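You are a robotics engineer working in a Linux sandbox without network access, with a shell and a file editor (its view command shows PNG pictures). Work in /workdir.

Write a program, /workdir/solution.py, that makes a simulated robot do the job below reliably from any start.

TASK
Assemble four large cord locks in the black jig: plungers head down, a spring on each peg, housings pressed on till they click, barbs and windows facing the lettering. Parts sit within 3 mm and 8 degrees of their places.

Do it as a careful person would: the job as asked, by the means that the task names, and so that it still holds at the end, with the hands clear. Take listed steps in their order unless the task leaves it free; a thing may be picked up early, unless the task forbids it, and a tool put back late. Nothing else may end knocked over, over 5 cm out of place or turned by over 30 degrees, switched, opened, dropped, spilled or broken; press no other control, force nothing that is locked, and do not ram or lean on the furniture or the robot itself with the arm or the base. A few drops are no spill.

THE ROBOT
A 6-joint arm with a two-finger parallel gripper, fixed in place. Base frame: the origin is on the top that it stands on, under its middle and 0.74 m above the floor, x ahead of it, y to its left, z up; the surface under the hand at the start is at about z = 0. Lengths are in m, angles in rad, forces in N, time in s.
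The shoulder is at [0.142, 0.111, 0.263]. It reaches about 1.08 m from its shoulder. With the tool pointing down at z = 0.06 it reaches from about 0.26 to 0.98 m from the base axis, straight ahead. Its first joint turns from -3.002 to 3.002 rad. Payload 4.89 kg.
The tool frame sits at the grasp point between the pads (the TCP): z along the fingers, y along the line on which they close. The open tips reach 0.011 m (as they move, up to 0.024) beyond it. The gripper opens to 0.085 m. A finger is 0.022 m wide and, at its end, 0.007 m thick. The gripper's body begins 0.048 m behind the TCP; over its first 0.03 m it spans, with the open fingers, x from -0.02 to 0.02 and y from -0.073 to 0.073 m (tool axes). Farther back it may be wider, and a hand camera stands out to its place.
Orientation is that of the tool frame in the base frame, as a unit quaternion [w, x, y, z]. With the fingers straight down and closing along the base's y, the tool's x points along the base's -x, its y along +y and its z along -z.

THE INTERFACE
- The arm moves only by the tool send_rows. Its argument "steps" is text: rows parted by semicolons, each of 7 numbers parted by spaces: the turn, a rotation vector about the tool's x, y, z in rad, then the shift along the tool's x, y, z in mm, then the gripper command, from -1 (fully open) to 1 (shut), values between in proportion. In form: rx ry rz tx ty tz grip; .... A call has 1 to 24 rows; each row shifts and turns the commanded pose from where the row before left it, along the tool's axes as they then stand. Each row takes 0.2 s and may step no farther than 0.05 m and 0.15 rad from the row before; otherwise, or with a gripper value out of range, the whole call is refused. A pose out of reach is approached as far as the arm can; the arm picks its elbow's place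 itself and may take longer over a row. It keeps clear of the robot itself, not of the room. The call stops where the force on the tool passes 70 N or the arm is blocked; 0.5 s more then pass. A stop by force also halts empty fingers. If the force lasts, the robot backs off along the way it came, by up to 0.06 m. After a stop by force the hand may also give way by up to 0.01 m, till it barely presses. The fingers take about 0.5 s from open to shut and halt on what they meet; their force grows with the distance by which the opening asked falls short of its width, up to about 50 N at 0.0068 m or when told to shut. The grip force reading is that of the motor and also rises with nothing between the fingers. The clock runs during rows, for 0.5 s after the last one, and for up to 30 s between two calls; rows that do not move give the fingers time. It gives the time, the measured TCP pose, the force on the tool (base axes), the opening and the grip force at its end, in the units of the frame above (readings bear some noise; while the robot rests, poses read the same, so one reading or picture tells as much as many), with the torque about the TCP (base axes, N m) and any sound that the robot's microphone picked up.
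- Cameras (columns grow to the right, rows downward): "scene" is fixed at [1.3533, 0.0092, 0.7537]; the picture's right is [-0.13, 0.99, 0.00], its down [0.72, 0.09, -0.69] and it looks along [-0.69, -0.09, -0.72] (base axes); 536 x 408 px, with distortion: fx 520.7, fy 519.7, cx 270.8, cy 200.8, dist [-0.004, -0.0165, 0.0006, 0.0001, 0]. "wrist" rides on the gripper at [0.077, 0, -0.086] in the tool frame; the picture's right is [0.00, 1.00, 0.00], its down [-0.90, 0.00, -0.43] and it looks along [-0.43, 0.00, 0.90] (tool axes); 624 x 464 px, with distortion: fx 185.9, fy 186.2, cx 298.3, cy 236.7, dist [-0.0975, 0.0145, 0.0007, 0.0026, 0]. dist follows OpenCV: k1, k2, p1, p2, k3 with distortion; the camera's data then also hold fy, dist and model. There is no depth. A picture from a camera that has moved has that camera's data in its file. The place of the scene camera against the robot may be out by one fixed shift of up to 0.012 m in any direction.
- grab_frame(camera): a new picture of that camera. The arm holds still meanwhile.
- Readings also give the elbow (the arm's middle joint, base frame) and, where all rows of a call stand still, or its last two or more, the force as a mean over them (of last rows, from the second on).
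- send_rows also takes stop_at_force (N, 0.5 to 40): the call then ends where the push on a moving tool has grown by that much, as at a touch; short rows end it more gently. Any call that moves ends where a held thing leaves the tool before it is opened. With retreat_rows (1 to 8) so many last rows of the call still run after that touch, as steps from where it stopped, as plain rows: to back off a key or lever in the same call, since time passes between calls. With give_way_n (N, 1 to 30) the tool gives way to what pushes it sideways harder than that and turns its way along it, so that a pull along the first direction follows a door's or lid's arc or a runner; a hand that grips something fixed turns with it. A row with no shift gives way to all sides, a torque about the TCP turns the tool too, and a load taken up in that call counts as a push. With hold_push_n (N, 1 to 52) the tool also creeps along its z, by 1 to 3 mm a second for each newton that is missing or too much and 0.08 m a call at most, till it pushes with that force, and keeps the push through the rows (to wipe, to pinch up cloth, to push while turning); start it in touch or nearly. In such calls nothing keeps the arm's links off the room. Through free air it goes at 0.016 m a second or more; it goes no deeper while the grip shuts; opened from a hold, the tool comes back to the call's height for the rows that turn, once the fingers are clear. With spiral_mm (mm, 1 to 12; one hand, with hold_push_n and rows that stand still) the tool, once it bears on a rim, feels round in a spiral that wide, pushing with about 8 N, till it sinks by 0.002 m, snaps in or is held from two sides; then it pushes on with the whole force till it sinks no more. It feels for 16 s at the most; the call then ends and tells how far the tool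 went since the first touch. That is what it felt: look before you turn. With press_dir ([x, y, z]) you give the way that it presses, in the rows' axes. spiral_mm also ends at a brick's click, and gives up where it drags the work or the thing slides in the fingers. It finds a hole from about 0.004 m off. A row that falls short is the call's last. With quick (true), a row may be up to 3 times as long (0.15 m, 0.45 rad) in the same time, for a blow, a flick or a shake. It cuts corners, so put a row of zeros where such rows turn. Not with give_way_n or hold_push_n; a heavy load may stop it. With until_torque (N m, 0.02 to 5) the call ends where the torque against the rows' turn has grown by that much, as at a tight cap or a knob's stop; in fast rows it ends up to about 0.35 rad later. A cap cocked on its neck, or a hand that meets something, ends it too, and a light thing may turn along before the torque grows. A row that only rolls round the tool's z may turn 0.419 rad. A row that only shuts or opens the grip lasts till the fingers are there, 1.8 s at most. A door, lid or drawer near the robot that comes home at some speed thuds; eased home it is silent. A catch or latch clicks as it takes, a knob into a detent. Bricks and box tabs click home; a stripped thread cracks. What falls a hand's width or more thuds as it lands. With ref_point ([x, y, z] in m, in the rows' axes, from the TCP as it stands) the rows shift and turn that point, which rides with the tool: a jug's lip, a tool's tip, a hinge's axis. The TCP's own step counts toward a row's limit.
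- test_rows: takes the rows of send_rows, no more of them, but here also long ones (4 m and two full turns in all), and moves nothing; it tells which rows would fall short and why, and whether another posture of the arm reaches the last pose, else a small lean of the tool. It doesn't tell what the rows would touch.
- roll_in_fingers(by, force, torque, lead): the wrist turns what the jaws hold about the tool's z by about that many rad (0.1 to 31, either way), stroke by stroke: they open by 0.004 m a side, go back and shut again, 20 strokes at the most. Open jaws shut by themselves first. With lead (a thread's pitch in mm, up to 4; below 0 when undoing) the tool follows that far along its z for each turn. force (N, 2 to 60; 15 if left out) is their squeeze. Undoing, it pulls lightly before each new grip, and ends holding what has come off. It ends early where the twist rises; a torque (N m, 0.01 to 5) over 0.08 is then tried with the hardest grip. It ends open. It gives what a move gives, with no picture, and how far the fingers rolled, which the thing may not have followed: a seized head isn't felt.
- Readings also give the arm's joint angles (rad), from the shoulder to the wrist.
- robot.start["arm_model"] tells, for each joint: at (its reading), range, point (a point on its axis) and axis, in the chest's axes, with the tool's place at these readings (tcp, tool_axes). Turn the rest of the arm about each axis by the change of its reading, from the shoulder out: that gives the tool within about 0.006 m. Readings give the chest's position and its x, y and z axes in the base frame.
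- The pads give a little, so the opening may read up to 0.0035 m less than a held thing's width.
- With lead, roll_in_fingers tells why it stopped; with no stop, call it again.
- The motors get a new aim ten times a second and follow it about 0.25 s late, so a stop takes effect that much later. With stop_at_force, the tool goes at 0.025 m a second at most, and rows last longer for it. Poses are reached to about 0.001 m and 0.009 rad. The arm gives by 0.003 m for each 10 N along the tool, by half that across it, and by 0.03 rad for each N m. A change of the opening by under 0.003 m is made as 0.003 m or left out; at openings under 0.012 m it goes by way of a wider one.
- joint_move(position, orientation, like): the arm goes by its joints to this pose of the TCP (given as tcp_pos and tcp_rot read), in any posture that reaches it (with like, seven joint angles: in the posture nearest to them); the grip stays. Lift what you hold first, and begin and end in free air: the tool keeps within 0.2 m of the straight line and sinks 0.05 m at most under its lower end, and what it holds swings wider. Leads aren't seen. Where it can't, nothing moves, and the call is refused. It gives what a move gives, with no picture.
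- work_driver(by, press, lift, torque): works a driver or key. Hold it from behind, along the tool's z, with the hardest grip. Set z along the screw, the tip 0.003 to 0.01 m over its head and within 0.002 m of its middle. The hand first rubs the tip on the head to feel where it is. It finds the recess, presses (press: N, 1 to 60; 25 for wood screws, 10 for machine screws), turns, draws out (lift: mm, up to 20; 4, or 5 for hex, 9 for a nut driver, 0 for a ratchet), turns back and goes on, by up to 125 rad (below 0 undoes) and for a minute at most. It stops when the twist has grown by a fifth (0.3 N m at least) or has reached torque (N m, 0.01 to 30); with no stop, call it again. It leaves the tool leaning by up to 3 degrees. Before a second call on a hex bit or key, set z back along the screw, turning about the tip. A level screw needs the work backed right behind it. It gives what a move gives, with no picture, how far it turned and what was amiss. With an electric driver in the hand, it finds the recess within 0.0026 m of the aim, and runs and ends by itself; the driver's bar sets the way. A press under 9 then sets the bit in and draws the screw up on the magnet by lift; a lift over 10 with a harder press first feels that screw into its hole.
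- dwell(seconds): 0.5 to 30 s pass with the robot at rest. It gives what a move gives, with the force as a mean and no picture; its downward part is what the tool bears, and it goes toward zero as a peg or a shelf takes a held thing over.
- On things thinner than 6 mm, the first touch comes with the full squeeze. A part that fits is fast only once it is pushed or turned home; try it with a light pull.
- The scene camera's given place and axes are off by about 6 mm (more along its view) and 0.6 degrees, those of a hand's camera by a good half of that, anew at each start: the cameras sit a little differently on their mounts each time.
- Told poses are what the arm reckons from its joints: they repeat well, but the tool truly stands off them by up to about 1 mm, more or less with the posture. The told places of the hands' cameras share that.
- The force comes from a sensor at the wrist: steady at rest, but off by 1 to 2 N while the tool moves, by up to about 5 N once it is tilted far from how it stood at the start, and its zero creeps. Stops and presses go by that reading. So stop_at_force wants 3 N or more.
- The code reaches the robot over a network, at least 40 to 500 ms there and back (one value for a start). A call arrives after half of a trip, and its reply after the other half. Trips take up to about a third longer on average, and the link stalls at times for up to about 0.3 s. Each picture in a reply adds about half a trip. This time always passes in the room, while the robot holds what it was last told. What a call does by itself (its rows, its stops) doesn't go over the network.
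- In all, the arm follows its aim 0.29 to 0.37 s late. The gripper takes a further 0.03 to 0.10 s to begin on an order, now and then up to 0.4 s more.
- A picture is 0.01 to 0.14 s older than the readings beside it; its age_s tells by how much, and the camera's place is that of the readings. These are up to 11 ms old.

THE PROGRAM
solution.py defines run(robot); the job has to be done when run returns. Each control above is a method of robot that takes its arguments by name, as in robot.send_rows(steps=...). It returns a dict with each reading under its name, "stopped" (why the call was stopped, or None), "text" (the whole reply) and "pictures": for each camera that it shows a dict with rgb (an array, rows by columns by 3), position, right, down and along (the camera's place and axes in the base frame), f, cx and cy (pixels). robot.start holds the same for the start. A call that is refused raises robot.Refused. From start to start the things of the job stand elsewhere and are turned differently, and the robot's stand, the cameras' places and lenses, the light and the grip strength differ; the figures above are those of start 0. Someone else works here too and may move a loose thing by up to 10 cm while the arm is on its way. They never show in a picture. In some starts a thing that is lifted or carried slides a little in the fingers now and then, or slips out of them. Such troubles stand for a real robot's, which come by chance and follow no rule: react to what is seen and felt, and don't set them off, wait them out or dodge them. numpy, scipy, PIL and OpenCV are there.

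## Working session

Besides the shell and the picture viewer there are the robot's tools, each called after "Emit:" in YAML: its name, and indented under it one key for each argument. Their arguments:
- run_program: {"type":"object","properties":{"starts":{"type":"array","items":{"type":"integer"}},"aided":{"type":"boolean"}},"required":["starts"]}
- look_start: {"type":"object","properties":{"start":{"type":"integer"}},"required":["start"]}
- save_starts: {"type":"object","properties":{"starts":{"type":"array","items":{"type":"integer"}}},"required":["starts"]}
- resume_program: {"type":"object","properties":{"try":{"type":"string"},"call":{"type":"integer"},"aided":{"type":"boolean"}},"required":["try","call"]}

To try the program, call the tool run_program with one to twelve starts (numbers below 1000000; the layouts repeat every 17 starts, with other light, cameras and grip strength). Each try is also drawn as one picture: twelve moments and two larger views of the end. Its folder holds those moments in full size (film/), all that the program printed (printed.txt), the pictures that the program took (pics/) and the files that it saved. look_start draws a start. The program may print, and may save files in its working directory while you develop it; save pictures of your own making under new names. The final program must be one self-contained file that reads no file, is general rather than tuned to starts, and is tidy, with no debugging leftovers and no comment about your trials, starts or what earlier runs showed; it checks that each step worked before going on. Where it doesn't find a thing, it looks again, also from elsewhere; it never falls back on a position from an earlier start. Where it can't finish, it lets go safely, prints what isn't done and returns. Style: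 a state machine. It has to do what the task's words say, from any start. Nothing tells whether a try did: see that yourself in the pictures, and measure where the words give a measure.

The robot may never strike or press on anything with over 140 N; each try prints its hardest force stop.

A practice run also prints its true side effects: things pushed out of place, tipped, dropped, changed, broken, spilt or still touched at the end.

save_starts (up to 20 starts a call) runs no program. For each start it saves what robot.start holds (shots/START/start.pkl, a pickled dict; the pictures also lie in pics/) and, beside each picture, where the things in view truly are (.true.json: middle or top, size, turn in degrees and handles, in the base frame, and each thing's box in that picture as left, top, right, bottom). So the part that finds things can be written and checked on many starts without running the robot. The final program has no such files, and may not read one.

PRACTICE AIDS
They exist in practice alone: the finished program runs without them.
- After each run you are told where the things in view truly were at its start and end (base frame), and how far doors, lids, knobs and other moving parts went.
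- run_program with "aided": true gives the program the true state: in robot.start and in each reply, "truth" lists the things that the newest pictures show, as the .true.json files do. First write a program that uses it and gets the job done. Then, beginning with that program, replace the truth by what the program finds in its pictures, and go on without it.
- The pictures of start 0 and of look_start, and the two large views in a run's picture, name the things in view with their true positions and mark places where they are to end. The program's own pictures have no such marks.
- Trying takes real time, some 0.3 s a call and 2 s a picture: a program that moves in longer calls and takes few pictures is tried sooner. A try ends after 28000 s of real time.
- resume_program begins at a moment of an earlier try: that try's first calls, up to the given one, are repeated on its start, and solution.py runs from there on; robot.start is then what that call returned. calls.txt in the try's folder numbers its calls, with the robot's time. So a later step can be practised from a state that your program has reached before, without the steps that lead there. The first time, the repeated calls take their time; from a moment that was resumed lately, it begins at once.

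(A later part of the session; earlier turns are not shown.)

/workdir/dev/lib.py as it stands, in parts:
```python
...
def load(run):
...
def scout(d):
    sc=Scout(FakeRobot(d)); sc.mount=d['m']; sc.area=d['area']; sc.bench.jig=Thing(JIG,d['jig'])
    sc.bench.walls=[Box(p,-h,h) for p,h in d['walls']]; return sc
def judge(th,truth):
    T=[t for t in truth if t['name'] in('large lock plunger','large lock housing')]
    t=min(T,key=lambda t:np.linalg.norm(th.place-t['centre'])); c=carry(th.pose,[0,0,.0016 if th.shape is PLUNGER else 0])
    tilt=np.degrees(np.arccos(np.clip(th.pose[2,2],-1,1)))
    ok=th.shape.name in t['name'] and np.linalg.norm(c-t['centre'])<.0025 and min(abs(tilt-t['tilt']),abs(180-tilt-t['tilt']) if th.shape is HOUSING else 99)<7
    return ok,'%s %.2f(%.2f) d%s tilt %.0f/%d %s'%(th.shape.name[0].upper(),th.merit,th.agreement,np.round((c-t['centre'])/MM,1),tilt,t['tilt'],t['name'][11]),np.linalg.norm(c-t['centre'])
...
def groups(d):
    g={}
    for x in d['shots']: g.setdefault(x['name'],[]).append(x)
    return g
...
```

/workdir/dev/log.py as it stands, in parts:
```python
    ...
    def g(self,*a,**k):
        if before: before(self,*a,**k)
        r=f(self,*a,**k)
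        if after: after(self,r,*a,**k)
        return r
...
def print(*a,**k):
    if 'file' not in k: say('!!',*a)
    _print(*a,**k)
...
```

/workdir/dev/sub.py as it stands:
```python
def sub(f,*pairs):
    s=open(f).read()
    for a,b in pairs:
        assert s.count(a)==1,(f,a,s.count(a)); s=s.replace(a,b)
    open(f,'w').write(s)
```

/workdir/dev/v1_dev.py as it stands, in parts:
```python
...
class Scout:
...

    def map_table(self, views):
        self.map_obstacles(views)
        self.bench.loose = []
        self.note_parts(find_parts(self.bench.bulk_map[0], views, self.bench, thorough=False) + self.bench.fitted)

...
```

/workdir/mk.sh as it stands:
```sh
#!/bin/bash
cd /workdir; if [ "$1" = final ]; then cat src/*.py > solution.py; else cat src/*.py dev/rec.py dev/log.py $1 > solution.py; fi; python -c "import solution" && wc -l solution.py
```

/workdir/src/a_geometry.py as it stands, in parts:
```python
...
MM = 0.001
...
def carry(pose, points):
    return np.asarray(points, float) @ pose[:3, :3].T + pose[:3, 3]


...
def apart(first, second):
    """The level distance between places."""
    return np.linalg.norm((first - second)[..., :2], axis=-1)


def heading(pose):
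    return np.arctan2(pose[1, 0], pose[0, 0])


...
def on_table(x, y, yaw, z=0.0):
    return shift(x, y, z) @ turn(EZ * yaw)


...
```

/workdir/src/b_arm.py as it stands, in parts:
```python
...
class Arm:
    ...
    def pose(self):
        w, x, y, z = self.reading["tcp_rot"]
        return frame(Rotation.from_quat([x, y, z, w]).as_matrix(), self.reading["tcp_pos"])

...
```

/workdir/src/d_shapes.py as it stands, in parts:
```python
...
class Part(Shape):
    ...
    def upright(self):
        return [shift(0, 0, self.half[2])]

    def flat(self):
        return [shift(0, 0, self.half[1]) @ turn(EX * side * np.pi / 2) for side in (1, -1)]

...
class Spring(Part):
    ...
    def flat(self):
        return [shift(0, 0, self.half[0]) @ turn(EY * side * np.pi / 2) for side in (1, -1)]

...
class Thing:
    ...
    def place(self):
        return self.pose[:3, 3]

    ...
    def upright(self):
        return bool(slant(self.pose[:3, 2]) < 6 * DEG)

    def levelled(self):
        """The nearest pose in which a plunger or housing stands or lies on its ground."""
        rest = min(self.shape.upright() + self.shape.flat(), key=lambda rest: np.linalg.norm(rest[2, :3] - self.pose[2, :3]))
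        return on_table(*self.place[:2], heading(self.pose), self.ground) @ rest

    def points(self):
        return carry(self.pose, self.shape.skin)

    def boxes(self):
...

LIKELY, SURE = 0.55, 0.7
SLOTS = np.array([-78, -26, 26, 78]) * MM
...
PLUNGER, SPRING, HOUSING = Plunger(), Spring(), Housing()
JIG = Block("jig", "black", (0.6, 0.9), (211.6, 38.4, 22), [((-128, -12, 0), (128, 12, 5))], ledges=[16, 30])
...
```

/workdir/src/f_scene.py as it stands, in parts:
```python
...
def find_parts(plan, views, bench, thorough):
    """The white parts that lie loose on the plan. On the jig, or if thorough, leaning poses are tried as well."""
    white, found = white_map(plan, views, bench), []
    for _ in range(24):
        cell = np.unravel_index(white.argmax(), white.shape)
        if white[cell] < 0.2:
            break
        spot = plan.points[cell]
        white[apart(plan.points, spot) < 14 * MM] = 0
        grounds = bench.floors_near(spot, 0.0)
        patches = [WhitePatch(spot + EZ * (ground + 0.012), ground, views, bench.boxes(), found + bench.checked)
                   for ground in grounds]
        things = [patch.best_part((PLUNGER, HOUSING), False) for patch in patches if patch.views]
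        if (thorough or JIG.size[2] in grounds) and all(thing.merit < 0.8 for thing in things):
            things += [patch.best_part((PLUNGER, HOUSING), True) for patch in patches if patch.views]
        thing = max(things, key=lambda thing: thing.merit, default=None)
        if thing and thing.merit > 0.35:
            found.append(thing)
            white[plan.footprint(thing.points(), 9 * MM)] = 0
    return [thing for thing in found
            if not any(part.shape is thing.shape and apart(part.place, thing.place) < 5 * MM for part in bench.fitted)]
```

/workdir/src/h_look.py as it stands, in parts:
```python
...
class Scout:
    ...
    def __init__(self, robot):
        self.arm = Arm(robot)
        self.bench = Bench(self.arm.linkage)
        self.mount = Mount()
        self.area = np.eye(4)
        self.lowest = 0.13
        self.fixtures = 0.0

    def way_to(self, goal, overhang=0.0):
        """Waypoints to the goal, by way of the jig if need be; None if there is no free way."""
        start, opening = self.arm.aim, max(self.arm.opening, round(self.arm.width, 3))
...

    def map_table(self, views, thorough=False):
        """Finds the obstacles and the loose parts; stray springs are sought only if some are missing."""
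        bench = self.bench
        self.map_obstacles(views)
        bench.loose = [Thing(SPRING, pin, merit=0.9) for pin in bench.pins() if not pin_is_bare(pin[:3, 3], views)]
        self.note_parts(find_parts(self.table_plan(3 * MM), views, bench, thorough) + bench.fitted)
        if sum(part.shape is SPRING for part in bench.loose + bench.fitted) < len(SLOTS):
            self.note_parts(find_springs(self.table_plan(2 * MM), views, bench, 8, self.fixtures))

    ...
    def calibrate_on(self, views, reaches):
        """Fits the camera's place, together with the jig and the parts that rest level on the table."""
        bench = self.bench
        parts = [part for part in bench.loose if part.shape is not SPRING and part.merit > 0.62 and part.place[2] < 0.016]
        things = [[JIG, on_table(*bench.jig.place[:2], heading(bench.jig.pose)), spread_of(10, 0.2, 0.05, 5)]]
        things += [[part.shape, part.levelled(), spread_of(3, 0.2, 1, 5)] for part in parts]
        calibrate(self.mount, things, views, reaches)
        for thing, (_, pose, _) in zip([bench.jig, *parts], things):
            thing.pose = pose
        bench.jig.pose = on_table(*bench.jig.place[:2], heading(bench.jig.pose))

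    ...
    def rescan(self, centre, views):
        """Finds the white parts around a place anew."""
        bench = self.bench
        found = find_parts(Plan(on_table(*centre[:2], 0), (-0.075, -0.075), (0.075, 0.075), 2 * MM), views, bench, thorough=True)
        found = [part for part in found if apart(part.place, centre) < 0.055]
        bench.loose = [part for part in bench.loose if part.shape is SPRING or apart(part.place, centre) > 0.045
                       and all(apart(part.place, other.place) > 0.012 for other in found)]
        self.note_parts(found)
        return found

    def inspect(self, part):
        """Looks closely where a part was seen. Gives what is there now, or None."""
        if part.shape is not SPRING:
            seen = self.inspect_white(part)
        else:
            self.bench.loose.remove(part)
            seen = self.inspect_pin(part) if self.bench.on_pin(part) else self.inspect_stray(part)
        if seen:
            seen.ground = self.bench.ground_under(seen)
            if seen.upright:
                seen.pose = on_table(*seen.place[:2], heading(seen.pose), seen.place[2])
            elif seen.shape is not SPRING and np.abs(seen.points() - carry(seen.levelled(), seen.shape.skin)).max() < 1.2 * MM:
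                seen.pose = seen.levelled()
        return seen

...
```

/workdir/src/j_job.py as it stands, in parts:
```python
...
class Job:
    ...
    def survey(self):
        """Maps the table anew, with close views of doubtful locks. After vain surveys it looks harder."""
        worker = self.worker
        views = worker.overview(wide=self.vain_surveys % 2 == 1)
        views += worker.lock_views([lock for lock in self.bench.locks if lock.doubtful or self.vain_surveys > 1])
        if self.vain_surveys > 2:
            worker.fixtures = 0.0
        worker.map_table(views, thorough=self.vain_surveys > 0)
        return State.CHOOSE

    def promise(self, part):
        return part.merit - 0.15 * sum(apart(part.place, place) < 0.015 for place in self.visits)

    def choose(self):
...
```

```bash
cd /workdir; sed -n 3p runs/024_start43/log.txt; cut -c1-250 runs/024_start43/log.txt | grep -v "carried\|lifted\|there True\|feel left\|pick w\|seated\|== fit\|push\|== press\|out of reach" | awk '$1>270' | head -24; echo; cat runs/02[0134]_*/log.txt | grep " insp [ph]" | sed 's/.*insp \([a-z]*\) \[\(.*\)\] \([0-9.]*\) lead \([0-9.]*\).* t\([0-9]*\) d\[\(.*\)\]/\3 \1 \4 t\5 \6/' | sort -n | head -24
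```

```text
  40   82 jig [553.3 -293.6 0.0 | -179.9 0.0 0.0] mount [-1.9 0.3 -3.1 | -0.3 -0.6 0.1] [('s', 0.9), ('s', 0.9), ('s', 0.9), ('s', 0.9), ('p', 0.41), ('h', 0.87), ('h', 0.43), ('h', 0.84), ('p', 0.39), ('h', 0.88), ('p', 0.38), ('p', 0.75), ('p', 0.77), ('p', 0.61), ('h', 0.4)]
 271  744 insp plunger [-52.0 -300.0 13.5 | 76.5 -23.6 -142.6] 0.55 lead 0.1 gr 0 true [ 527 -295   28] y180 t0 d[579.8   4.3  15.7]
 285  782 insp NONE for plunger [-11.5 -279.4 9.0 | 100.9 22.3 27.2] 0.55
 299  812 insp NONE for plunger [-99.6 -306.7 9.0 | -65.6 -23.5 120.8] 0.53
 313  858 insp NONE for plunger [74.6 -301.9 11.7 | -82.9 -12.2 168.3] 0.56
 327  904 insp NONE for plunger [30.8 -273.3 13.3 | 85.3 2.4 16.4] 0.38
 341  949 insp NONE for plunger [30.6 -302.3 10.6 | 95.0 1.8 20.0] 0.40
 355 1003 insp NONE for plunger [74.4 -322.6 15.8 | 123.3 77.3 42.8] 0.45
 369 1060 insp NONE for plunger [74.5 -274.7 16.1 | 105.2 32.7 16.0] 0.42
 376 1088 insp plunger [566.4 -174.5 10.6 | 10.7 -0.6 33.9] 0.77 lead 0.0 gr 0 true [ 566 -177   12] y-170 t35 d[-0.5 -1.6  0.1]
 376 1088 == stand_up 3 plunger
 399 1134 NEW large lock plunger [0.556, -0.113, 0.012] -140.0 0
 403 1140 insp plunger [556.2 -111.5 10.7 | -140.5 0.0 0.0] 0.84 lead 1.7 gr 0 true [ 556 -113   12] y-140 t0 d[-0.2 -1.5 -0.3]
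 440 1204 insp spring [369.5 -258.3 23.0 | 121.0 0.0 0.0] 0.90 lead 2.6 gr 14 true [ 369 -259   23] y-149 t0 d[-0.5 -0.7 -0. ]
 473 1263 insp spring [401.9 -238.3 23.0 | 120.9 0.0 0.0] 0.90 lead 2.6 gr 14 true [ 402 -239   23] y-149 t0 d[ 0.1 -0.7 -0. ]
 505 1318 insp spring [434.1 -219.0 23.0 | 120.9 0.0 0.0] 0.90 lead 2.6 gr 14 true [ 434 -220   23] y-149 t0 d[-0.1 -1.  -0. ]
 534 1374 insp spring [467.0 -199.5 23.0 | 120.9 0.0 0.0] 0.90 lead 2.6 gr 14 true [ 467 -200   23] y-149 t0 d[ 0.  -0.5 -0. ]
 564 1433 NEW pin rack [1.225, -0.19, 0.012] -180.0 0
 564 1433 NEW blue bridge [1.24, -0.033, 0.025] -180.0 0
 568 1440 insp housing [782.6 -267.0 7.1 | -150.2 0.0 90.0] 0.92 lead 1.7 gr 0 true [ 782 -269    7] y-150 t90 d[-0.6 -2.  -0.1]
 568 1440 == stand_up 0 housing
 595 1501 NEW large lock housing [0.785, -0.324, 0.014] 0.0 0
 599 1508 insp housing [786.2 -321.8 14.1 | 0.3 0.0 0.0] 0.88 lead 2.9 gr 0 true [ 785 -324   14] y0 t0 d[-1.2 -2.2 -0.1]
 641 1588 insp housing [712.9 -271.8 7.1 | -58.3 0.0 90.0] 0.82 lead 2.4 gr 0 true [ 712 -273    7] y-58 t90 d[-0.9 -1.2 -0.1]
 641 1588 == stand_up 1 housing

0.55 plunger 0.1 t0 579.8   4.3  15.7
0.60 plunger 0.0 t0 617.1   8.6  11.6
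0.63 plunger 0.1 t0 575.3  14.8  11.5
0.65 plunger 0.0 t90 -0.1 -0.2 -0.3
0.65 plunger 2.6 t0  0.1  1.2 -0.3
0.66 housing 6.0 t90 -0.3 -0.7 -0.1
0.66 plunger 2.4 t0  0.2  0.  -0.3
0.66 plunger 3.0 t0 -0.   1.2 -0.2
0.67 plunger 3.0 t0  0.1 -0.3 -0.7
0.68 housing 1.2 t0 -0.7 -1.3 -0.5
0.68 plunger 1.9 t0 -0.9 -0.4 -0.5
0.68 plunger 3.0 t0  0.  -0.1 -0.5
0.69 housing 0.2 t0 -0.4 -1.3  0.3
0.69 housing 1.3 t0 -0.3 -1.1 -0.5
0.69 housing 2.4 t0 -0.8 -0.5 -0.4
0.69 plunger 0.4 t35  0.3 -1.8 -0.9
0.69 plunger 2.0 t0  0.6 -0.3 -0.5
0.69 plunger 2.3 t0 -0.2 -0.8 -0.6
0.69 plunger 2.8 t0  0.  -0.4 -0.5
0.69 plunger 3.0 t0 -0.2  0.4 -0.3
0.70 housing 1.6 t0 -1.2 -0.8 -0.7
0.71 housing 0.5 t0 -0.4 -0.9  0.2
0.71 housing 1.3 t0 -0.2 -0.8 -0.7
0.71 housing 2.2 t0 -0.9  0.2 -0.3
```

```bash
cd /workdir; for r in 43 49; do echo $r; grep "jig \[\|insp\|lifted\|carried\|seated\|!!" runs/024_start$r/log.txt | grep -v NONE | sed 's/ *[0-9]* *[0-9]* *//; s/true \[[^]]*\]//; s/lead [0-9.]*//; s/  */ /g' | cut -c1-130 | head -21; done
```

```text
43
jig [553.3 -293.6 0.0 | -179.9 0.0 0.0] mount [-1.9 0.3 -3.1 | -0.3 -0.6 0.1] [('s', 0.9), ('s', 0.9), ('s', 0.9), ('s', 0.9), ('p
insp plunger [384.2 -324.7 11.0 | -167.5 0.0 0.0] 0.81 gr 0 y-168 t0 d[-1.2 -1.3 -0.6]
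lifted w 6.2 [384.2 -324.7 30.5 | -167.5 0.0 -0.1] y-168 t1 d[-1.2 -1.3 -0.1]
carried w 6.2 [631.7 -293.5 45.1 | 179.8 0.1 -0.0] y179 t1 d[-0.7 -1.5 -0.7]
seated plunger True [0.2 -0.2 0.2 | -0.1 0.0 0.5] 0.78 y179 t0 d[-1.1 -1.7 -0.5]
insp plunger [701.4 -357.8 10.7 | 70.4 0.0 0.0] 0.80 gr 0 y70 t0 d[-0.4 -1.2 -0.3]
lifted w 6.2 [701.3 -357.8 31.3 | 70.0 0.0 -0.3] y70 t1 d[-0.3 -1.2 0.1]
carried w 6.2 [578.9 -293.9 45.4 | -179.7 0.0 0.0] y-180 t1 d[-0.9 -1.1 0. ]
seated plunger True [0.1 0.2 -0.1 | 0.1 -0.2 1.2] 0.77 y-180 t0 d[-1.2 -1.3 -0.3]
insp plunger [433.6 -84.2 10.7 | -133.2 0.0 0.0] 0.81 gr 0 y-133 t0 d[-0.6 -0.8 -0.3]
lifted w 6.2 [433.8 -84.4 30.2 | -133.0 0.0 -0.1] y-133 t0 d[-0.8 -0.6 0.2]
carried w 6.2 [527.4 -293.5 44.7 | -179.8 -0.0 0.1] y180 t0 d[-0.4 -0.5 0.7]
seated plunger True [-0.3 -0.3 -0.0 | -0.1 0.1 0.6] 0.76 y180 t0 d[-0.6 -1.7 -0.3]
insp plunger [-48.2 -308.2 16.7 | -15.6 -48.1 105.8] 0.63 gr 0 y180 t0 d[575.3 14.8 11.5]
insp plunger [-90.3 -302.0 16.5 | 2.4 -50.0 95.5] 0.60 gr 0 y180 t0 d[617.1 8.6 11.6]
insp plunger [-52.0 -300.0 13.5 | 76.5 -23.6 -142.6] 0.55 gr 0 y180 t0 d[579.8 4.3 15.7]
insp plunger [566.4 -174.5 10.6 | 10.7 -0.6 33.9] 0.77 gr 0 y-170 t35 d[-0.5 -1.6 0.1]
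lifted w 31.6 [565.6 -174.6 30.1 | 10.7 -0.6 33.9] y-170 t35 d[ 0.2 -1.5 -0.4]
carried w 31.6 [555.5 -111.9 45.5 | 39.6 0.2 0.3] y-141 t1 d[ 0.4 -1.1 -0.1]
insp plunger [556.2 -111.5 10.7 | -140.5 0.0 0.0] 0.84 gr 0 y-140 t0 d[-0.2 -1.5 -0.3]
lifted w 6.2 [555.9 -111.6 30.5 | -140.3 -0.1 0.1] y-141 t1 d[ 0.1 -1.4 -0.1]
49
jig [652.1 -246.5 0.0 | -0.0 0.0 0.0] mount [5.1 4.2 3.8 | -0.0 -0.5 -0.5] [('s', 0.9), ('s', 0.9), ('s', 0.9), ('s', 0.9), ('h', 
insp plunger [808.2 -299.6 10.6 | 19.8 0.0 0.0] 0.76 gr 0 y20 t0 d[-0.2 0.6 -0.2]
lifted w 6.5 [807.9 -299.5 30.2 | 19.8 0.1 0.1] y20 t2 d[0.1 0.5 0.2]
carried w 6.5 [574.1 -246.9 44.2 | 0.1 -0.1 -0.1] y0 t2 d[-0.1 0.9 0.2]
seated plunger True [0.3 0.5 -0.3 | -0.1 0.4 1.3] 0.76 y0 t0 d[-0.4 1. -0. ]
insp plunger [934.1 -139.2 10.5 | 17.9 0.0 0.0] 0.73 gr 0 y18 t0 d[-0.1 1.2 -0.1]
lifted w 6.5 [934.4 -139.3 30.5 | 17.8 -0.2 -0.0] y18 t2 d[-0.4 1.3 0.9]
carried w 6.5 [625.5 -246.6 44.7 | 0.3 0.2 0.1] y0 t2 d[ 0.5 0.6 -0.3]
seated plunger True [0.2 0.1 -0.5 | -0.2 0.1 0.6] 0.68 y0 t0 d[-0.3 0.3 0.1]
insp plunger [700.9 -278.2 10.7 | 159.7 0.0 0.0] 0.65 gr 0 y160 t0 d[ 0.1 1.2 -0.3]
!! stand_up: something is in the way of the fingers
insp plunger [895.1 -310.5 10.5 | -38.3 0.0 0.0] 0.71 gr 0 y-38 t0 d[-0.1 0.5 -0.1]
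lifted w 6.5 [895.2 -310.1 31.2 | -38.5 0.2 -0.2] y-38 t1 d[-0.2 1.1 0.2]
carried w 6.5 [677.5 -246.3 44.8 | 0.1 -0.2 -0.1] y0 t1 d[0.5 1.2 0.6]
seated plunger True [0.3 0.4 -0.3 | -0.3 0.2 1.3] 0.77 y0 t0 d[-0.3 0.2 -0.1]
insp plunger [701.0 -278.2 10.6 | 159.4 0.0 0.0] 0.66 gr 0 y160 t0 d[-0. 1.2 -0.2]
lifted w 6.5 [700.9 -277.8 29.1 | 159.4 -0.1 -0.3] y160 t1 d[-0.9 0.8 0.3]
carried w 6.5 [833.9 -304.6 45.7 | -120.0 -0.3 -0.0] y-120 t1 d[0.1 0.6 0.7]
insp plunger [834.1 -305.2 10.5 | -119.8 0.0 0.0] 0.76 gr 0 y-120 t0 d[-0.1 1.2 -0.1]
lifted w 6.5 [834.2 -305.1 30.2 | -119.7 -0.2 0.3] y-120 t1 d[-0.2 1.1 0.2]
carried w 6.5 [730.0 -246.8 45.0 | -0.2 0.2 -0.1] y0 t0 d[-0. 0.8 0.4]
```

```bash
cd /workdir; cat > /tmp/e4.py <<'E'
exec(open('dev/sub.py').read())
sub('src/f_scene.py',
('''    """The white parts that lie loose on the plan. On the jig, or if thorough, leaning poses are tried as well."""
''','''    """The white parts that lie loose on the plan. Leaning poses are tried beside known things or, if thorough, anywhere."""
'''),
('''        if (thorough or JIG.size[2] in grounds) and all(thing.merit < 0.8 for thing in things):
''','''        props = bench.blocks + [part for part in found + bench.loose if part.merit > LIKELY]
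        propped = any(apart(prop.points(), spot).min() < 22 * MM for prop in props)
        if (thorough or propped) and all(thing.merit < 0.78 for thing in things):
'''))
sub('src/d_shapes.py',
('''    def levelled(self):
        """The nearest pose in which a plunger or housing stands or lies on its ground."""
        rest = min(self.shape.upright() + self.shape.flat(), key=lambda rest: np.linalg.norm(rest[2, :3] - self.pose[2, :3]))
        return on_table(*self.place[:2], heading(self.pose), self.ground) @ rest
''','''    def levelled(self):
        """The nearest pose in which a plunger or housing stands or lies on its ground."""
        rest = min(self.shape.upright() + self.shape.flat(), key=lambda rest: np.linalg.norm(rest[2, :3] - self.pose[2, :3]))
        return on_table(*self.place[:2], heading(self.pose), self.ground) @ rest

    def off_level(self):
        return np.abs(self.points() - carry(self.levelled(), self.shape.skin)).max()
'''),
('LIKELY, SURE = 0.55, 0.7','LIKELY, SURE = 0.58, 0.7'))
sub('src/h_look.py',
('''        self.fixtures = 0.0

''','''        self.fixtures = 0.0
        self.thorough = False

'''),
('def map_table(self, views, thorough=False):','def map_table(self, views):'),
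('views, bench, thorough) + bench.fitted','views, bench, self.thorough) + bench.fitted'),
('part.merit > 0.62 and part.place[2] < 0.016]','part.merit > 0.62 and part.off_level() < 2.5 * MM]'),
('''        """Finds the white parts around a place anew."""
''','''        """Finds the white parts around a place anew. Doubtful finds that are new count only as obstacles."""
'''),
('''2 * MM), views, bench, thorough=True)
        found = [part for part in found if apart(part.place, centre) < 0.055]
''','''2 * MM), views, bench, self.thorough)
        found = [part for part in found if apart(part.place, centre) < 0.055]
        for part in found:
            part.passed_over = part.merit < SURE and all(other.passed_over or apart(part.place, other.place) > 0.012
                                                         for other in bench.loose)
'''),
('''np.abs(seen.points() - carry(seen.levelled(), seen.shape.skin)).max() < 1.2 * MM''','seen.off_level() < 1.2 * MM'))
sub('src/j_job.py',
('''        worker.map_table(views, thorough=self.vain_surveys > 0)
''','''        worker.thorough = self.vain_surveys > 1
        worker.map_table(views)
'''),
('''        return part.merit - 0.15 * sum(apart(part.place, place) < 0.015 for place in self.visits)
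''','''        """A find counts for less the more often it was looked at, and if it lies far from the jig."""
        visits = sum(apart(part.place, place) < 0.015 for place in self.visits)
        return part.merit - 0.15 * visits - max(0.0, apart(part.place, self.bench.jig.place) - 0.3)
'''))
E
python /tmp/e4.py; cat > dev/t_first.py <<'E'
exec(open('/workdir/dev/lib.py').read())
for run in sys.argv[1:]:
    d=load(run); g=groups(d); sc=scout(d); b=sc.bench
    k=[k for k in g if k.startswith('calibrate')][0]
    A=[x['view'] for x in g[k]]; V=A[:-7]
    T=list({(t['name'],tuple(t['centre'])):t for x in g[k] for t in x['truth'] or []}.values())
    t0=time.process_time(); sc.map_table(V); t0=time.process_time()-t0
    good=[];bad=[]
    for p in b.loose:
        if p.shape is SPRING: continue
        ok,txt,dist=judge(p,T)
        if ok: good.append('%s%.2f'%(p.shape.name[0],p.merit))
        else: bad.append(txt if dist<.015 else '%s%.2f@%.2f'%(p.shape.name[0],p.merit,apart(p.place,b.jig.place)))
    print(run[4:],'%.0fs'%t0,len(good),' '.join(sorted(good)),'|| ',' ; '.join(bad))
    del d,g,A,V
E
python dev/t_first.py 020_start0 021_start9 023_start1 023_start6 023_start13 024_start37 024_start41 024_start43 024_start45 024_start48 024_start49
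```

```text
start0 14s 8 h0.76 h0.77 h0.81 h0.89 p0.69 p0.72 p0.73 p0.76 ||  p0.37@0.18
start9 14s 8 h0.79 h0.84 h0.84 h0.86 p0.54 p0.70 p0.75 p0.77 ||  p0.41@0.49 ; p0.39@0.45
start1 13s 8 h0.73 h0.84 h0.85 h0.87 p0.69 p0.71 p0.73 p0.78 ||  P 0.47(0.45) d[-1.   5.6  3.2] tilt 79/0 p
start6 16s 8 h0.82 h0.82 h0.85 h0.88 p0.71 p0.76 p0.78 p0.80 ||  p0.42@0.57
start13 14s 8 h0.84 h0.87 h0.87 h0.88 p0.70 p0.77 p0.79 p0.80 ||  p0.50@0.49 ; p0.38@0.21
start37 14s 8 h0.75 h0.81 h0.82 h0.85 p0.66 p0.69 p0.72 p0.80 ||  p0.60@0.49 ; p0.36@0.48
start41 16s 8 h0.77 h0.77 h0.78 h0.86 p0.67 p0.70 p0.73 p0.75 ||  p0.56@0.50
start43 15s 8 h0.83 h0.84 h0.87 h0.88 p0.61 p0.70 p0.76 p0.78 ||  p0.38@0.49 ; p0.39@0.45
start45 15s 8 h0.82 h0.82 h0.83 h0.86 p0.61 p0.69 p0.72 p0.79 ||  p0.60@0.49 ; P 0.47(0.40) d[ 0.8 11.   5.6] tilt 124/90 h
start48 18s 8 h0.78 h0.81 h0.82 h0.87 p0.57 p0.67 p0.72 p0.80 ||  H 0.43(0.34) d[-3.8 10.9  7.3] tilt 105/90 h ; P 0.47(0.73) d[-0.3 -5.2  0.3] tilt 24/0 p
start49 19s 8 h0.74 h0.75 h0.77 h0.83 p0.56 p0.69 p0.73 p0.75 ||  p0.36@0.14
```

```bash
cd /workdir
./mk.sh
```

```text
2314 solution.py
```

Emit:
run_program:
  starts: [48,49,53,55,56,59]
  aided: true

```text
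start 48: the program ran to its end; ended at 1273 s after 679 calls; force stops 0; side effects: none; picture: runs/025_start48/film.png
truly, at the start (base frame, m): large lock plunger middle [0.897, -0.035, 0.012], turned -136.0 degrees; large lock spring middle [0.681, -0.084, 0.023], turned 174.0 degrees; large lock plunger middle [0.611, -0.387, 0.012], turned 83.0 degrees; large lock spring middle [0.643, -0.08, 0.023], turned 174.0 degrees; large lock plunger middle [0.903, -0.127, 0.012], turned 74.0 degrees; large lock plunger middle [0.489, -0.225, 0.012], turned -166.0 degrees; large lock spring middle [0.568, -0.073, 0.023], turned 174.0 degrees; large lock housing middle [0.581, -0.159, 0.013], turned -83.0 degrees; large lock housing middle [0.468, -0.137, 0.007], turned 65.0 degrees; large lock housing middle [0.772, -0.39, 0.007], turned 154.0 degrees; large lock housing middle [0.574, -0.285, 0.007], turned -148.0 degrees; yellow cord tip middle [0.435, -0.264, 0.006], turned 180.0 degrees; yellow cord tip middle [0.394, -0.264, 0.006], turned -180.0 degrees; housing rack middle [0.677, -0.31, 0.011], turned -176.0 degrees; yellow drawcord middle [0.415, -0.178, 0.003]; red cord tip middle [0.349, -0.264, 0.006], turned 180.0 degrees
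truly, at the end (base frame, m): large lock plunger middle [0.625, -0.245, 0.028], turned -180.0 degrees; large lock plunger middle [0.677, -0.245, 0.028], turned -180.0 degrees; large lock plunger middle [0.729, -0.245, 0.028], turned 180.0 degrees; large lock plunger middle [0.781, -0.245, 0.028], turned 180.0 degrees; large lock housing middle [0.729, -0.245, 0.037], turned -180.0 degrees; large lock housing middle [0.625, -0.245, 0.037], turned -180.0 degrees; large lock housing middle [0.677, -0.245, 0.037], turned 180.0 degrees; large lock housing middle [0.781, -0.245, 0.037], turned -180.0 degrees; housing rack middle [0.677, -0.31, 0.011], turned -176.0 degrees; plunger rack middle [0.684, -0.148, 0.007], turned -179.0 degrees; spring rack middle [0.624, -0.078, 0.011], turned 175.0 degrees; yellow cord tip middle [0.435, -0.264, 0.006], turned 180.0 degrees; yellow drawcord middle [0.415, -0.178, 0.003]; yellow cord tip middle [0.394, -0.264, 0.006], turned -180.0 degrees; leaflet middle [0.713, -0.519, 0.133], turned 180.0 degrees; red cord tip middle [0.349, -0.264, 0.006], turned 180.0 degrees
clicked 4 setbacks 0 cpu 88
calls 679 pics 154 t 1272

start 49: the program crashed; ended at 3260 s after 1401 calls; force stops 0; side effects: big spring is still touched; picture: runs/025_start49/film.png
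truly, at the start (base frame, m): large lock plunger middle [0.895, -0.31, 0.012], turned -38.0 degrees; large lock plunger middle [0.701, -0.277, 0.012], turned 160.0 degrees; large lock plunger middle [0.934, -0.138, 0.012], turned 18.0 degrees; large lock plunger middle [0.808, -0.299, 0.012], turned 20.0 degrees; large lock housing middle [0.499, -0.266, 0.007], turned 26.0 degrees; large lock housing middle [0.85, -0.208, 0.007], turned -29.0 degrees; large lock housing middle [0.561, -0.097, 0.007], turned -168.0 degrees; large lock housing middle [0.617, -0.06, 0.013], turned -99.0 degrees; spring rack middle [0.502, -0.183, 0.011], turned 175.0 degrees; plunger rack middle [0.719, -0.086, 0.007], turned 176.0 degrees; yellow drawcord middle [0.365, -0.178, 0.003]; red drawcord middle [0.278, -0.178, 0.003]
truly, at the end (base frame, m): large lock plunger middle [0.678, -0.246, 0.028], turned -180.0 degrees; large lock plunger middle [0.627, -0.245, 0.028], turned 180.0 degrees; large lock spring middle [0.918, -0.03, 0.044], turned 120.0 degrees; large lock plunger middle [0.73, -0.245, 0.028], turned 180.0 degrees; large lock housing middle [0.85, -0.208, 0.007], turned -29.0 degrees; plunger rack middle [0.719, -0.086, 0.007], turned 176.0 degrees; housing rack middle [0.652, -0.335, 0.011], turned 180.0 degrees; spring rack middle [0.502, -0.183, 0.011], turned 175.0 degrees
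clicked 0 setbacks 0 cpu 303
calls 1401 pics 334 t 3259
Traceback (most recent call last):
  File "solution.py", line 2310, in run
    try: job.run()
         ~~~~~~~^^
  File "solution.py", line 2066, in run
    state = getattr(self, state.name.lower())()
  File "solution.py", line 2270, in g
    r=f(self,*a,**k)
  File "solution.py", line 2189, in stand_up
    self.worker.move_part(self.part, *self.plan)
    ~~~~~~~~~~~~~~~~~~~~~^^^^^^^^^^^^^^^^^^^^^^^
  File "solution.py", line 1954, in move_part
    self.set_down(target)
    ~~~~~~~~~~~~~^^^^^^^^
  File "solution.py", line 1940, in set_down
    left = arm.feel(raised(tool, 6 * MM), 3, stride=2 * MM)
  File "solution.py", line 2270, in g
    r=f(self,*a,**k)
  File "solution.py", line 306, in feel
    if self.follow([nudge(start, step * (k + 1) / count) for k in range(count)], stop_at_force=force):
       ~~~~~~~~~~~^^^^^^^^^^^^^^^^^^^^^^^^^^^^^^^^^^^^^^^^^^^^^^^^^^^^^^^^^^^^^^^^^^^^^^^^^^^^^^^^^^^
  File "solution.py", line 2270, in g
    r=f(self,*a,**k)
  File "solution.py", line 276, in follow
    self._send(batch, **options)
    ~~~~~~~~~~^^^^^^^^^^^^^^^^^^
  File "solution.py", line 264, in _send
    self.reading = self.robot.send_rows(steps="; ".join(rows), **options)
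                   ~~~~~~~~~~~~~~~~~~~~^^^^^^^^^^^^^^^^^^^^^^^^^^^^^^^^^^
  File "solution.py", line 2254, in send_rows
    if s.calls>MAXCALLS: raise RuntimeError('call cap')
                         ^^^^^^^^^^^^^^^^^^^^^^^^^^^^^^
RuntimeError: call cap

start 53: the program crashed; ended at 3107 s after 1401 calls; force stops 0; side effects: none; picture: runs/025_start53/film.png
truly, at the start (base frame, m): large lock plunger middle [0.794, -0.33, 0.012], turned -42.0 degrees; large lock spring middle [0.642, -0.111, 0.023], turned 179.0 degrees; large lock plunger middle [0.639, 0.046, 0.012], turned 155.0 degrees; large lock plunger middle [0.611, -0.24, 0.012], turned 57.0 degrees; large lock plunger middle [0.811, 0.023, 0.012], turned 84.0 degrees; large lock housing middle [0.716, -0.025, 0.007], turned -161.0 degrees; large lock housing middle [0.745, -0.157, 0.007], turned 164.0 degrees; large lock housing middle [0.589, -0.051, 0.007], turned -43.0 degrees; large lock housing middle [0.602, -0.144, 0.007], turned 175.0 degrees; spring rack middle [0.585, -0.11, 0.011], turned 179.0 degrees; yellow drawcord middle [0.415, -0.128, 0.003]; red drawcord middle [0.328, -0.128, 0.003]; yellow cord tip middle [0.435, -0.214, 0.006], turned 180.0 degrees
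truly, at the end (base frame, m): large lock plunger middle [0.677, -0.195, 0.028], turned -180.0 degrees; large lock plunger middle [0.832, 0.071, 0.012], turned 80.0 degrees; large lock plunger middle [0.78, -0.195, 0.028], turned 180.0 degrees; large lock plunger middle [0.728, -0.195, 0.028], turned 180.0 degrees; large lock housing middle [0.716, -0.025, 0.007], turned -161.0 degrees; large lock housing middle [0.745, -0.157, 0.007], turned 164.0 degrees; large lock housing middle [0.589, -0.051, 0.007], turned -43.0 degrees; plunger rack middle [0.808, -0.1, 0.007], turned 180.0 degrees; spring rack middle [0.585, -0.11, 0.011], turned 179.0 degrees; housing rack middle [0.703, -0.285, 0.011], turned 180.0 degrees
clicked 0 setbacks 0 cpu 139
calls 1401 pics 375 t 3106
Traceback (most recent call last):
  File "solution.py", line 2310, in run
    try: job.run()
         ~~~~~~~^^
  File "solution.py", line 2066, in run
    state = getattr(self, state.name.lower())()
  File "solution.py", line 2270, in g
    r=f(self,*a,**k)
  File "solution.py", line 2189, in stand_up
    self.worker.move_part(self.part, *self.plan)
    ~~~~~~~~~~~~~~~~~~~~~^^^^^^^^^^^^^^^^^^^^^^^
  File "solution.py", line 1953, in move_part
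    self.pick(part, grasp)
    ~~~~~~~~~^^^^^^^^^^^^^
  File "solution.py", line 2270, in g
    r=f(self,*a,**k)
  File "solution.py", line 1904, in pick
    if not arm.settle(hover) or arm.feel(tool, 4, stride=2 * MM) > 1.5 * MM:
           ~~~~~~~~~~^^^^^^^
  File "solution.py", line 295, in settle
    if not self.move(raised(goal, 4 * MM), goal, rest=2):
           ~~~~~~~~~^^^^^^^^^^^^^^^^^^^^^^^^^^^^^^^^^^^^
  File "solution.py", line 290, in move
    return self.follow(poses + [start] * rest)
           ~~~~~~~~~~~^^^^^^^^^^^^^^^^^^^^^^^^
  File "solution.py", line 2270, in g
    r=f(self,*a,**k)
  File "solution.py", line 276, in follow
    self._send(batch, **options)
    ~~~~~~~~~~^^^^^^^^^^^^^^^^^^
  File "solution.py", line 264, in _send
    self.reading = self.robot.send_rows(steps="; ".join(rows), **options)
                   ~~~~~~~~~~~~~~~~~~~~^^^^^^^^^^^^^^^^^^^^^^^^^^^^^^^^^^
  File "solution.py", line 2254, in send_rows
    if s.calls>MAXCALLS: raise RuntimeError('call cap')
                         ^^^^^^^^^^^^^^^^^^^^^^^^^^^^^^
RuntimeError: call cap

start 55: the program ran to its end; ended at 1554 s after 803 calls; force stops 0; side effects: none; picture: runs/025_start55/film.png
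truly, at the start (base frame, m): large lock plunger middle [0.909, -0.07, 0.012], turned 88.0 degrees; large lock plunger middle [0.716, -0.286, 0.012], turned 129.0 degrees; large lock plunger middle [0.496, -0.241, 0.012], turned 127.0 degrees; large lock plunger middle [0.521, -0.316, 0.012], turned 35.0 degrees; large lock housing middle [0.748, -0.381, 0.007], turned 31.0 degrees; large lock housing middle [0.69, -0.373, 0.007], turned -43.0 degrees; large lock housing middle [0.536, -0.069, 0.007], turned -151.0 degrees; large lock housing middle [0.847, -0.362, 0.007], turned -23.0 degrees; yellow cord tip middle [0.394, -0.264, 0.006], turned -180.0 degrees; red cord tip middle [0.349, -0.264, 0.006], turned 180.0 degrees; yellow cord tip middle [0.435, -0.264, 0.006], turned 180.0 degrees; red cord tip middle [0.308, -0.264, 0.006], turned -180.0 degrees; yellow drawcord middle [0.415, -0.178, 0.003]; red drawcord middle [0.328, -0.178, 0.003]; white cord tip middle [0.263, -0.264, 0.006], turned 180.0 degrees; white drawcord middle [0.243, -0.178, 0.003]
truly, at the end (base frame, m): large lock housing middle [0.677, -0.245, 0.037], turned 180.0 degrees; large lock housing middle [0.781, -0.245, 0.037], turned 180.0 degrees; large lock housing middle [0.625, -0.245, 0.037], turned 180.0 degrees; large lock housing middle [0.729, -0.245, 0.037], turned -180.0 degrees; housing rack middle [0.703, -0.335, 0.011], turned 180.0 degrees; yellow cord tip middle [0.435, -0.264, 0.006], turned 180.0 degrees; spring rack middle [0.696, -0.066, 0.011], turned 173.0 degrees; plunger rack middle [0.808, -0.15, 0.007], turned 180.0 degrees; yellow drawcord middle [0.415, -0.178, 0.003]; leaflet middle [0.713, -0.519, 0.133], turned 180.0 degrees; yellow cord tip middle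 [0.394, -0.264, 0.006], turned -180.0 degrees; red cord tip middle [0.349, -0.264, 0.006], turned 180.0 degrees; red drawcord middle [0.328, -0.178, 0.003]
fit: stopped on the way
stand_up: the housing has moved
clicked 4 setbacks 2 cpu 138
calls 803 pics 189 t 1553

start 56: the program ran to its end; ended at 1126 s after 631 calls; force stops 0; side effects: none; picture: runs/025_start56/film.png
truly, at the start (base frame, m): large lock plunger middle [0.82, -0.001, 0.012], turned 66.0 degrees; large lock plunger middle [0.565, -0.001, 0.012], turned -150.0 degrees; large lock plunger middle [0.513, -0.182, 0.012], turned 90.0 degrees; large lock plunger middle [0.892, -0.126, 0.012], turned -80.0 degrees; large lock housing middle [0.558, -0.189, 0.007], turned -160.0 degrees; large lock housing middle [0.73, -0.093, 0.007], turned 31.0 degrees; large lock housing middle [0.469, -0.019, 0.007], turned -25.0 degrees; large lock housing middle [0.675, 0.011, 0.007], turned 105.0 degrees; spring rack middle [0.587, -0.053, 0.011], turned -176.0 degrees
truly, at the end (base frame, m): large lock housing middle [0.781, -0.145, 0.037], turned 180.0 degrees; large lock housing middle [0.729, -0.145, 0.037], turned 180.0 degrees; large lock housing middle [0.625, -0.145, 0.037], turned 179.0 degrees; large lock housing middle [0.677, -0.145, 0.037], turned 180.0 degrees; spring rack middle [0.588, -0.053, 0.011], turned -176.0 degrees; housing rack middle [0.703, -0.235, 0.011], turned 180.0 degrees; yellow cord tip middle [0.435, -0.164, 0.006], turned 180.0 degrees; plunger rack middle [0.826, -0.055, 0.007], turned 180.0 degrees; yellow drawcord middle [0.415, -0.078, 0.003]; yellow cord tip middle [0.394, -0.164, 0.006], turned -180.0 degrees; leaflet middle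 [0.817, -0.404, 0.133], turned 178.0 degrees; red cord tip middle [0.349, -0.164, 0.006], turned 180.0 degrees; red drawcord middle [0.328, -0.078, 0.003]; red cord tip middle [0.308, -0.164, 0.006], turned -180.0 degrees; white cord tip middle [0.263, -0.164, 0.006], turned 180.0 degrees; white drawcord middle [0.243, -0.078, 0.003]
clicked 4 setbacks 0 cpu 72
calls 631 pics 142 t 1126

start 59: the program ran to its end; ended at 3125 s after 1246 calls; force stops 5, the hardest at 89 N; side effects: none; picture: runs/025_start59/film.png
truly, at the start (base frame, m): large lock plunger middle [0.715, 0.05, 0.012], turned 157.0 degrees; large lock plunger middle [0.976, -0.055, 0.012], turned 114.0 degrees; large lock spring middle [0.591, -0.017, 0.023], turned 178.0 degrees; large lock plunger middle [0.502, -0.28, 0.012], turned 10.0 degrees; large lock plunger middle [0.715, -0.099, 0.012], turned 119.0 degrees; large lock housing middle [0.928, 0.005, 0.007], turned -84.0 degrees; large lock housing middle [0.639, -0.103, 0.007], turned 91.0 degrees; large lock housing middle [0.564, -0.252, 0.007], turned 171.0 degrees; large lock housing middle [0.851, 0.019, 0.007], turned 164.0 degrees; red cord tip middle [0.308, -0.164, 0.006], turned -180.0 degrees; white cord tip middle [0.263, -0.164, 0.006], turned 180.0 degrees; red cord tip middle [0.349, -0.164, 0.006], turned 180.0 degrees; white cord tip middle [0.222, -0.164, 0.006], turned -180.0 degrees; yellow cord tip middle [0.394, -0.164, 0.006], turned -180.0 degrees; blue cord tip middle [0.176, -0.164, 0.006], turned 180.0 degrees; yellow cord tip middle [0.435, -0.164, 0.006], turned 180.0 degrees
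truly, at the end (base frame, m): large lock plunger middle [0.697, -0.199, 0.003], turned 129.0 degrees; large lock spring middle [0.781, -0.145, 0.039], turned -90.0 degrees; large lock plunger middle [0.729, -0.145, 0.028], turned -179.0 degrees; large lock plunger middle [0.677, -0.145, 0.028], turned 180.0 degrees; large lock spring middle [0.724, 0.033, 0.009], turned -90.0 degrees; large lock plunger middle [0.781, -0.145, 0.028], turned -180.0 degrees; large lock spring middle [0.516, -0.015, 0.023], turned 178.0 degrees; large lock housing middle [0.928, 0.005, 0.007], turned -84.0 degrees; large lock housing middle [0.639, -0.103, 0.007], turned 91.0 degrees; large lock housing middle [0.564, -0.252, 0.007], turned 171.0 degrees; large lock housing middle [0.851, 0.019, 0.007], turned 164.0 degrees; housing rack middle [0.703, -0.235, 0.011], turned -180.0 degrees; plunger rack middle [0.808, -0.05, 0.007], turned 180.0 degrees; spring rack middle [0.573, -0.017, 0.011], turned 178.0 degrees; leaflet middle [0.801, -0.396, 0.133], turned -177.0 degrees; yellow cord tip middle [0.435, -0.164, 0.006], turned 180.0 degrees
stand_up: stopped on the way
check: the plunger does not sit as it should
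inspect: stopped on the way
inspect: stopped on the way
inspect: stopped on the way
inspect: stopped on the way
inspect: stopped on the way
No further plunger was found that could be taken.
fit: the spring does not go in
check: the spring does not sit as it should
Not done: lock 1 lacks housing.
Not done: lock 2 lacks housing.
Not done: lock 3 lacks spring, housing.
Not done: lock 4 lacks plunger, spring, housing.
clicked 0 setbacks 9 cpu 812
calls 1246 pics 475 t 3125
```

```bash
cd /workdir; F='s/true \[[^]]*\]//; s/  */ /g'; grep -v "carried\|lifted\|there True\|feel left" runs/025_start49/log.txt | sed "$F" | cut -c1-170 | sed -n '20,48p'; echo; grep -v "carried\|lifted\|there True\|feel left" runs/025_start53/log.txt | sed "$F" | cut -c1-170 | sed -n '16,28p'
```

```text
 169 421 NEW push rod [1.325, -0.141, 0.025] 180.0 0
 169 421 NEW pin rack [1.325, -0.141, 0.012] 180.0 0
 169 421 NEW blue bridge [1.34, 0.017, 0.025] 180.0 0
 178 441 insp plunger [934.1 -139.5 10.6 | 18.0 0.0 0.0] 0.75 lead 2.9 gr 0 y18 t0 d[-0.1 1.5 -0.2]
 178 441 == fit 3 plunger
 178 441 pick w6.5 o18.5 tilt 0 camz 0.00 held [0.0 0.0 27.5 | 0.0 0.0 180.0] under 13.9
 206 503 seated plunger True [0.0 -0.4 0.0 | -0.3 -0.3 -0.6] 0.75 lead 2.7 y180 t0 d[-0. 0.8 -0.4]
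 212 511 insp spring [558.5 -188.2 23.0 | -94.6 0.0 0.0] 0.90 lead 2.7 gr 14 y175 t0 d[0.5 1.2 0. ]
 212 511 == fit 0 spring
 212 511 pick w4.3 o16.3 tilt 0 camz 0.00 held [0.0 0.0 25.2 | 180.0 0.0 180.0] under 24.0
 239 566 seated spring True [0.0 0.0 0.0 | 180.0 0.0 0.0] 0.87 lead 2.7 y-90 t1 d[-0.1 1. 22.5]
 246 576 insp spring [520.3 -185.1 23.0 | -94.6 0.0 0.0] 0.90 lead 2.7 gr 14 y175 t0 d[0.7 1.1 0. ]
 246 576 == stand_up 1 spring
 246 576 pick w4.3 o16.3 tilt 0 camz 0.00 held [0.0 0.0 25.2 | 180.0 0.0 180.0] under 24.0
 265 622 NEW large lock spring [0.477, -0.072, 0.009] -150.0 0
 269 630 insp spring [477.2 -72.9 9.0 | 0.0 0.0 0.0] 0.60 lead 2.7 gr 0 y-150 t0 d[-0.2 0.9 -0. ]
 269 630 == stand_up 1 spring
 269 630 pick w4.3 o16.3 tilt 0 camz 0.00 held [0.0 0.0 25.2 | 180.0 0.0 180.0] under 10.0
 286 669 NEW large lock spring [0.477, -0.052, 0.009] -170.0 0
 290 678 insp spring [476.8 -52.8 9.0 | 0.0 0.0 0.0] 0.55 lead 2.7 gr 0 y-170 t0 d[ 0.2 0.8 -0. ]
 290 678 == stand_up 1 spring
 290 678 pick w4.3 o16.3 tilt 0 camz 0.00 held [0.0 0.0 25.2 | 180.0 0.0 180.0] under 10.0
 314 734 insp spring [477.6 -52.7 9.0 | 0.0 0.0 0.0] 0.58 lead 2.7 gr 0 y165 t0 d[ 0.4 0.7 -0. ]
 314 734 == stand_up 1 spring
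 314 734 pick w4.3 o16.3 tilt 0 camz 0.00 held [0.0 0.0 25.2 | 180.0 0.0 180.0] under 10.0
 332 779 NEW large lock spring [0.478, -0.031, 0.009] 165.0 0
 336 788 insp spring [477.8 -31.5 9.0 | 0.0 0.0 0.0] 0.57 lead 2.7 gr 0 y165 t0 d[ 0.2 0.5 -0. ]
 336 788 == stand_up 1 spring
 336 788 pick w4.3 o16.3 tilt 0 camz 0.00 held [0.0 0.0 25.2 | 180.0 0.0 180.0] under 10.0

 131 310 seated plunger True [-0.6 0.7 -0.1 | -0.3 -0.2 1.0] 0.66 lead 2.5 y-180 t0 d[ 0.8 0.3 -0.2]
 137 321 insp plunger [638.3 45.8 10.8 | 155.3 0.0 0.0] 0.70 lead 1.9 gr 0 y155 t0 d[ 0.7 0.2 -0.4]
 137 321 == stand_up 3 plunger
 137 321 pick w31.6 o43.6 tilt 0 camz 0.00 held [0.0 0.0 20.5 | 90.0 0.0 180.0] under 8.3
 155 364 NEW large lock plunger [0.602, 0.071, 0.012] 120.0 0
 159 371 insp plunger [600.9 70.8 10.6 | 119.7 0.0 0.0] 0.71 lead 1.4 gr 0 y120 t0 d[ 1.1 0.2 -0.2]
 159 371 == stand_up 3 plunger
 159 371 pick w31.6 o43.6 tilt 0 camz 0.00 held [0.0 0.0 20.5 | 90.0 0.0 180.0] under 8.1
 181 421 insp plunger [600.3 70.3 10.7 | 100.2 0.0 0.0] 0.73 lead 1.4 gr 0 y101 t0 d[ 0.7 0.7 -0.3]
 181 421 == stand_up 3 plunger
 181 421 pick w31.6 o43.6 tilt 0 camz 0.00 held [0.0 0.0 20.5 | 90.0 0.0 180.0] under 8.2
 199 464 NEW large lock plunger [0.58, 0.05, 0.012] 80.0 0
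 203 471 insp plunger [579.2 49.9 10.6 | 79.8 0.0 0.0] 0.77 lead 1.6 gr 0 y80 t0 d[ 0.8 0.1 -0.2]
```

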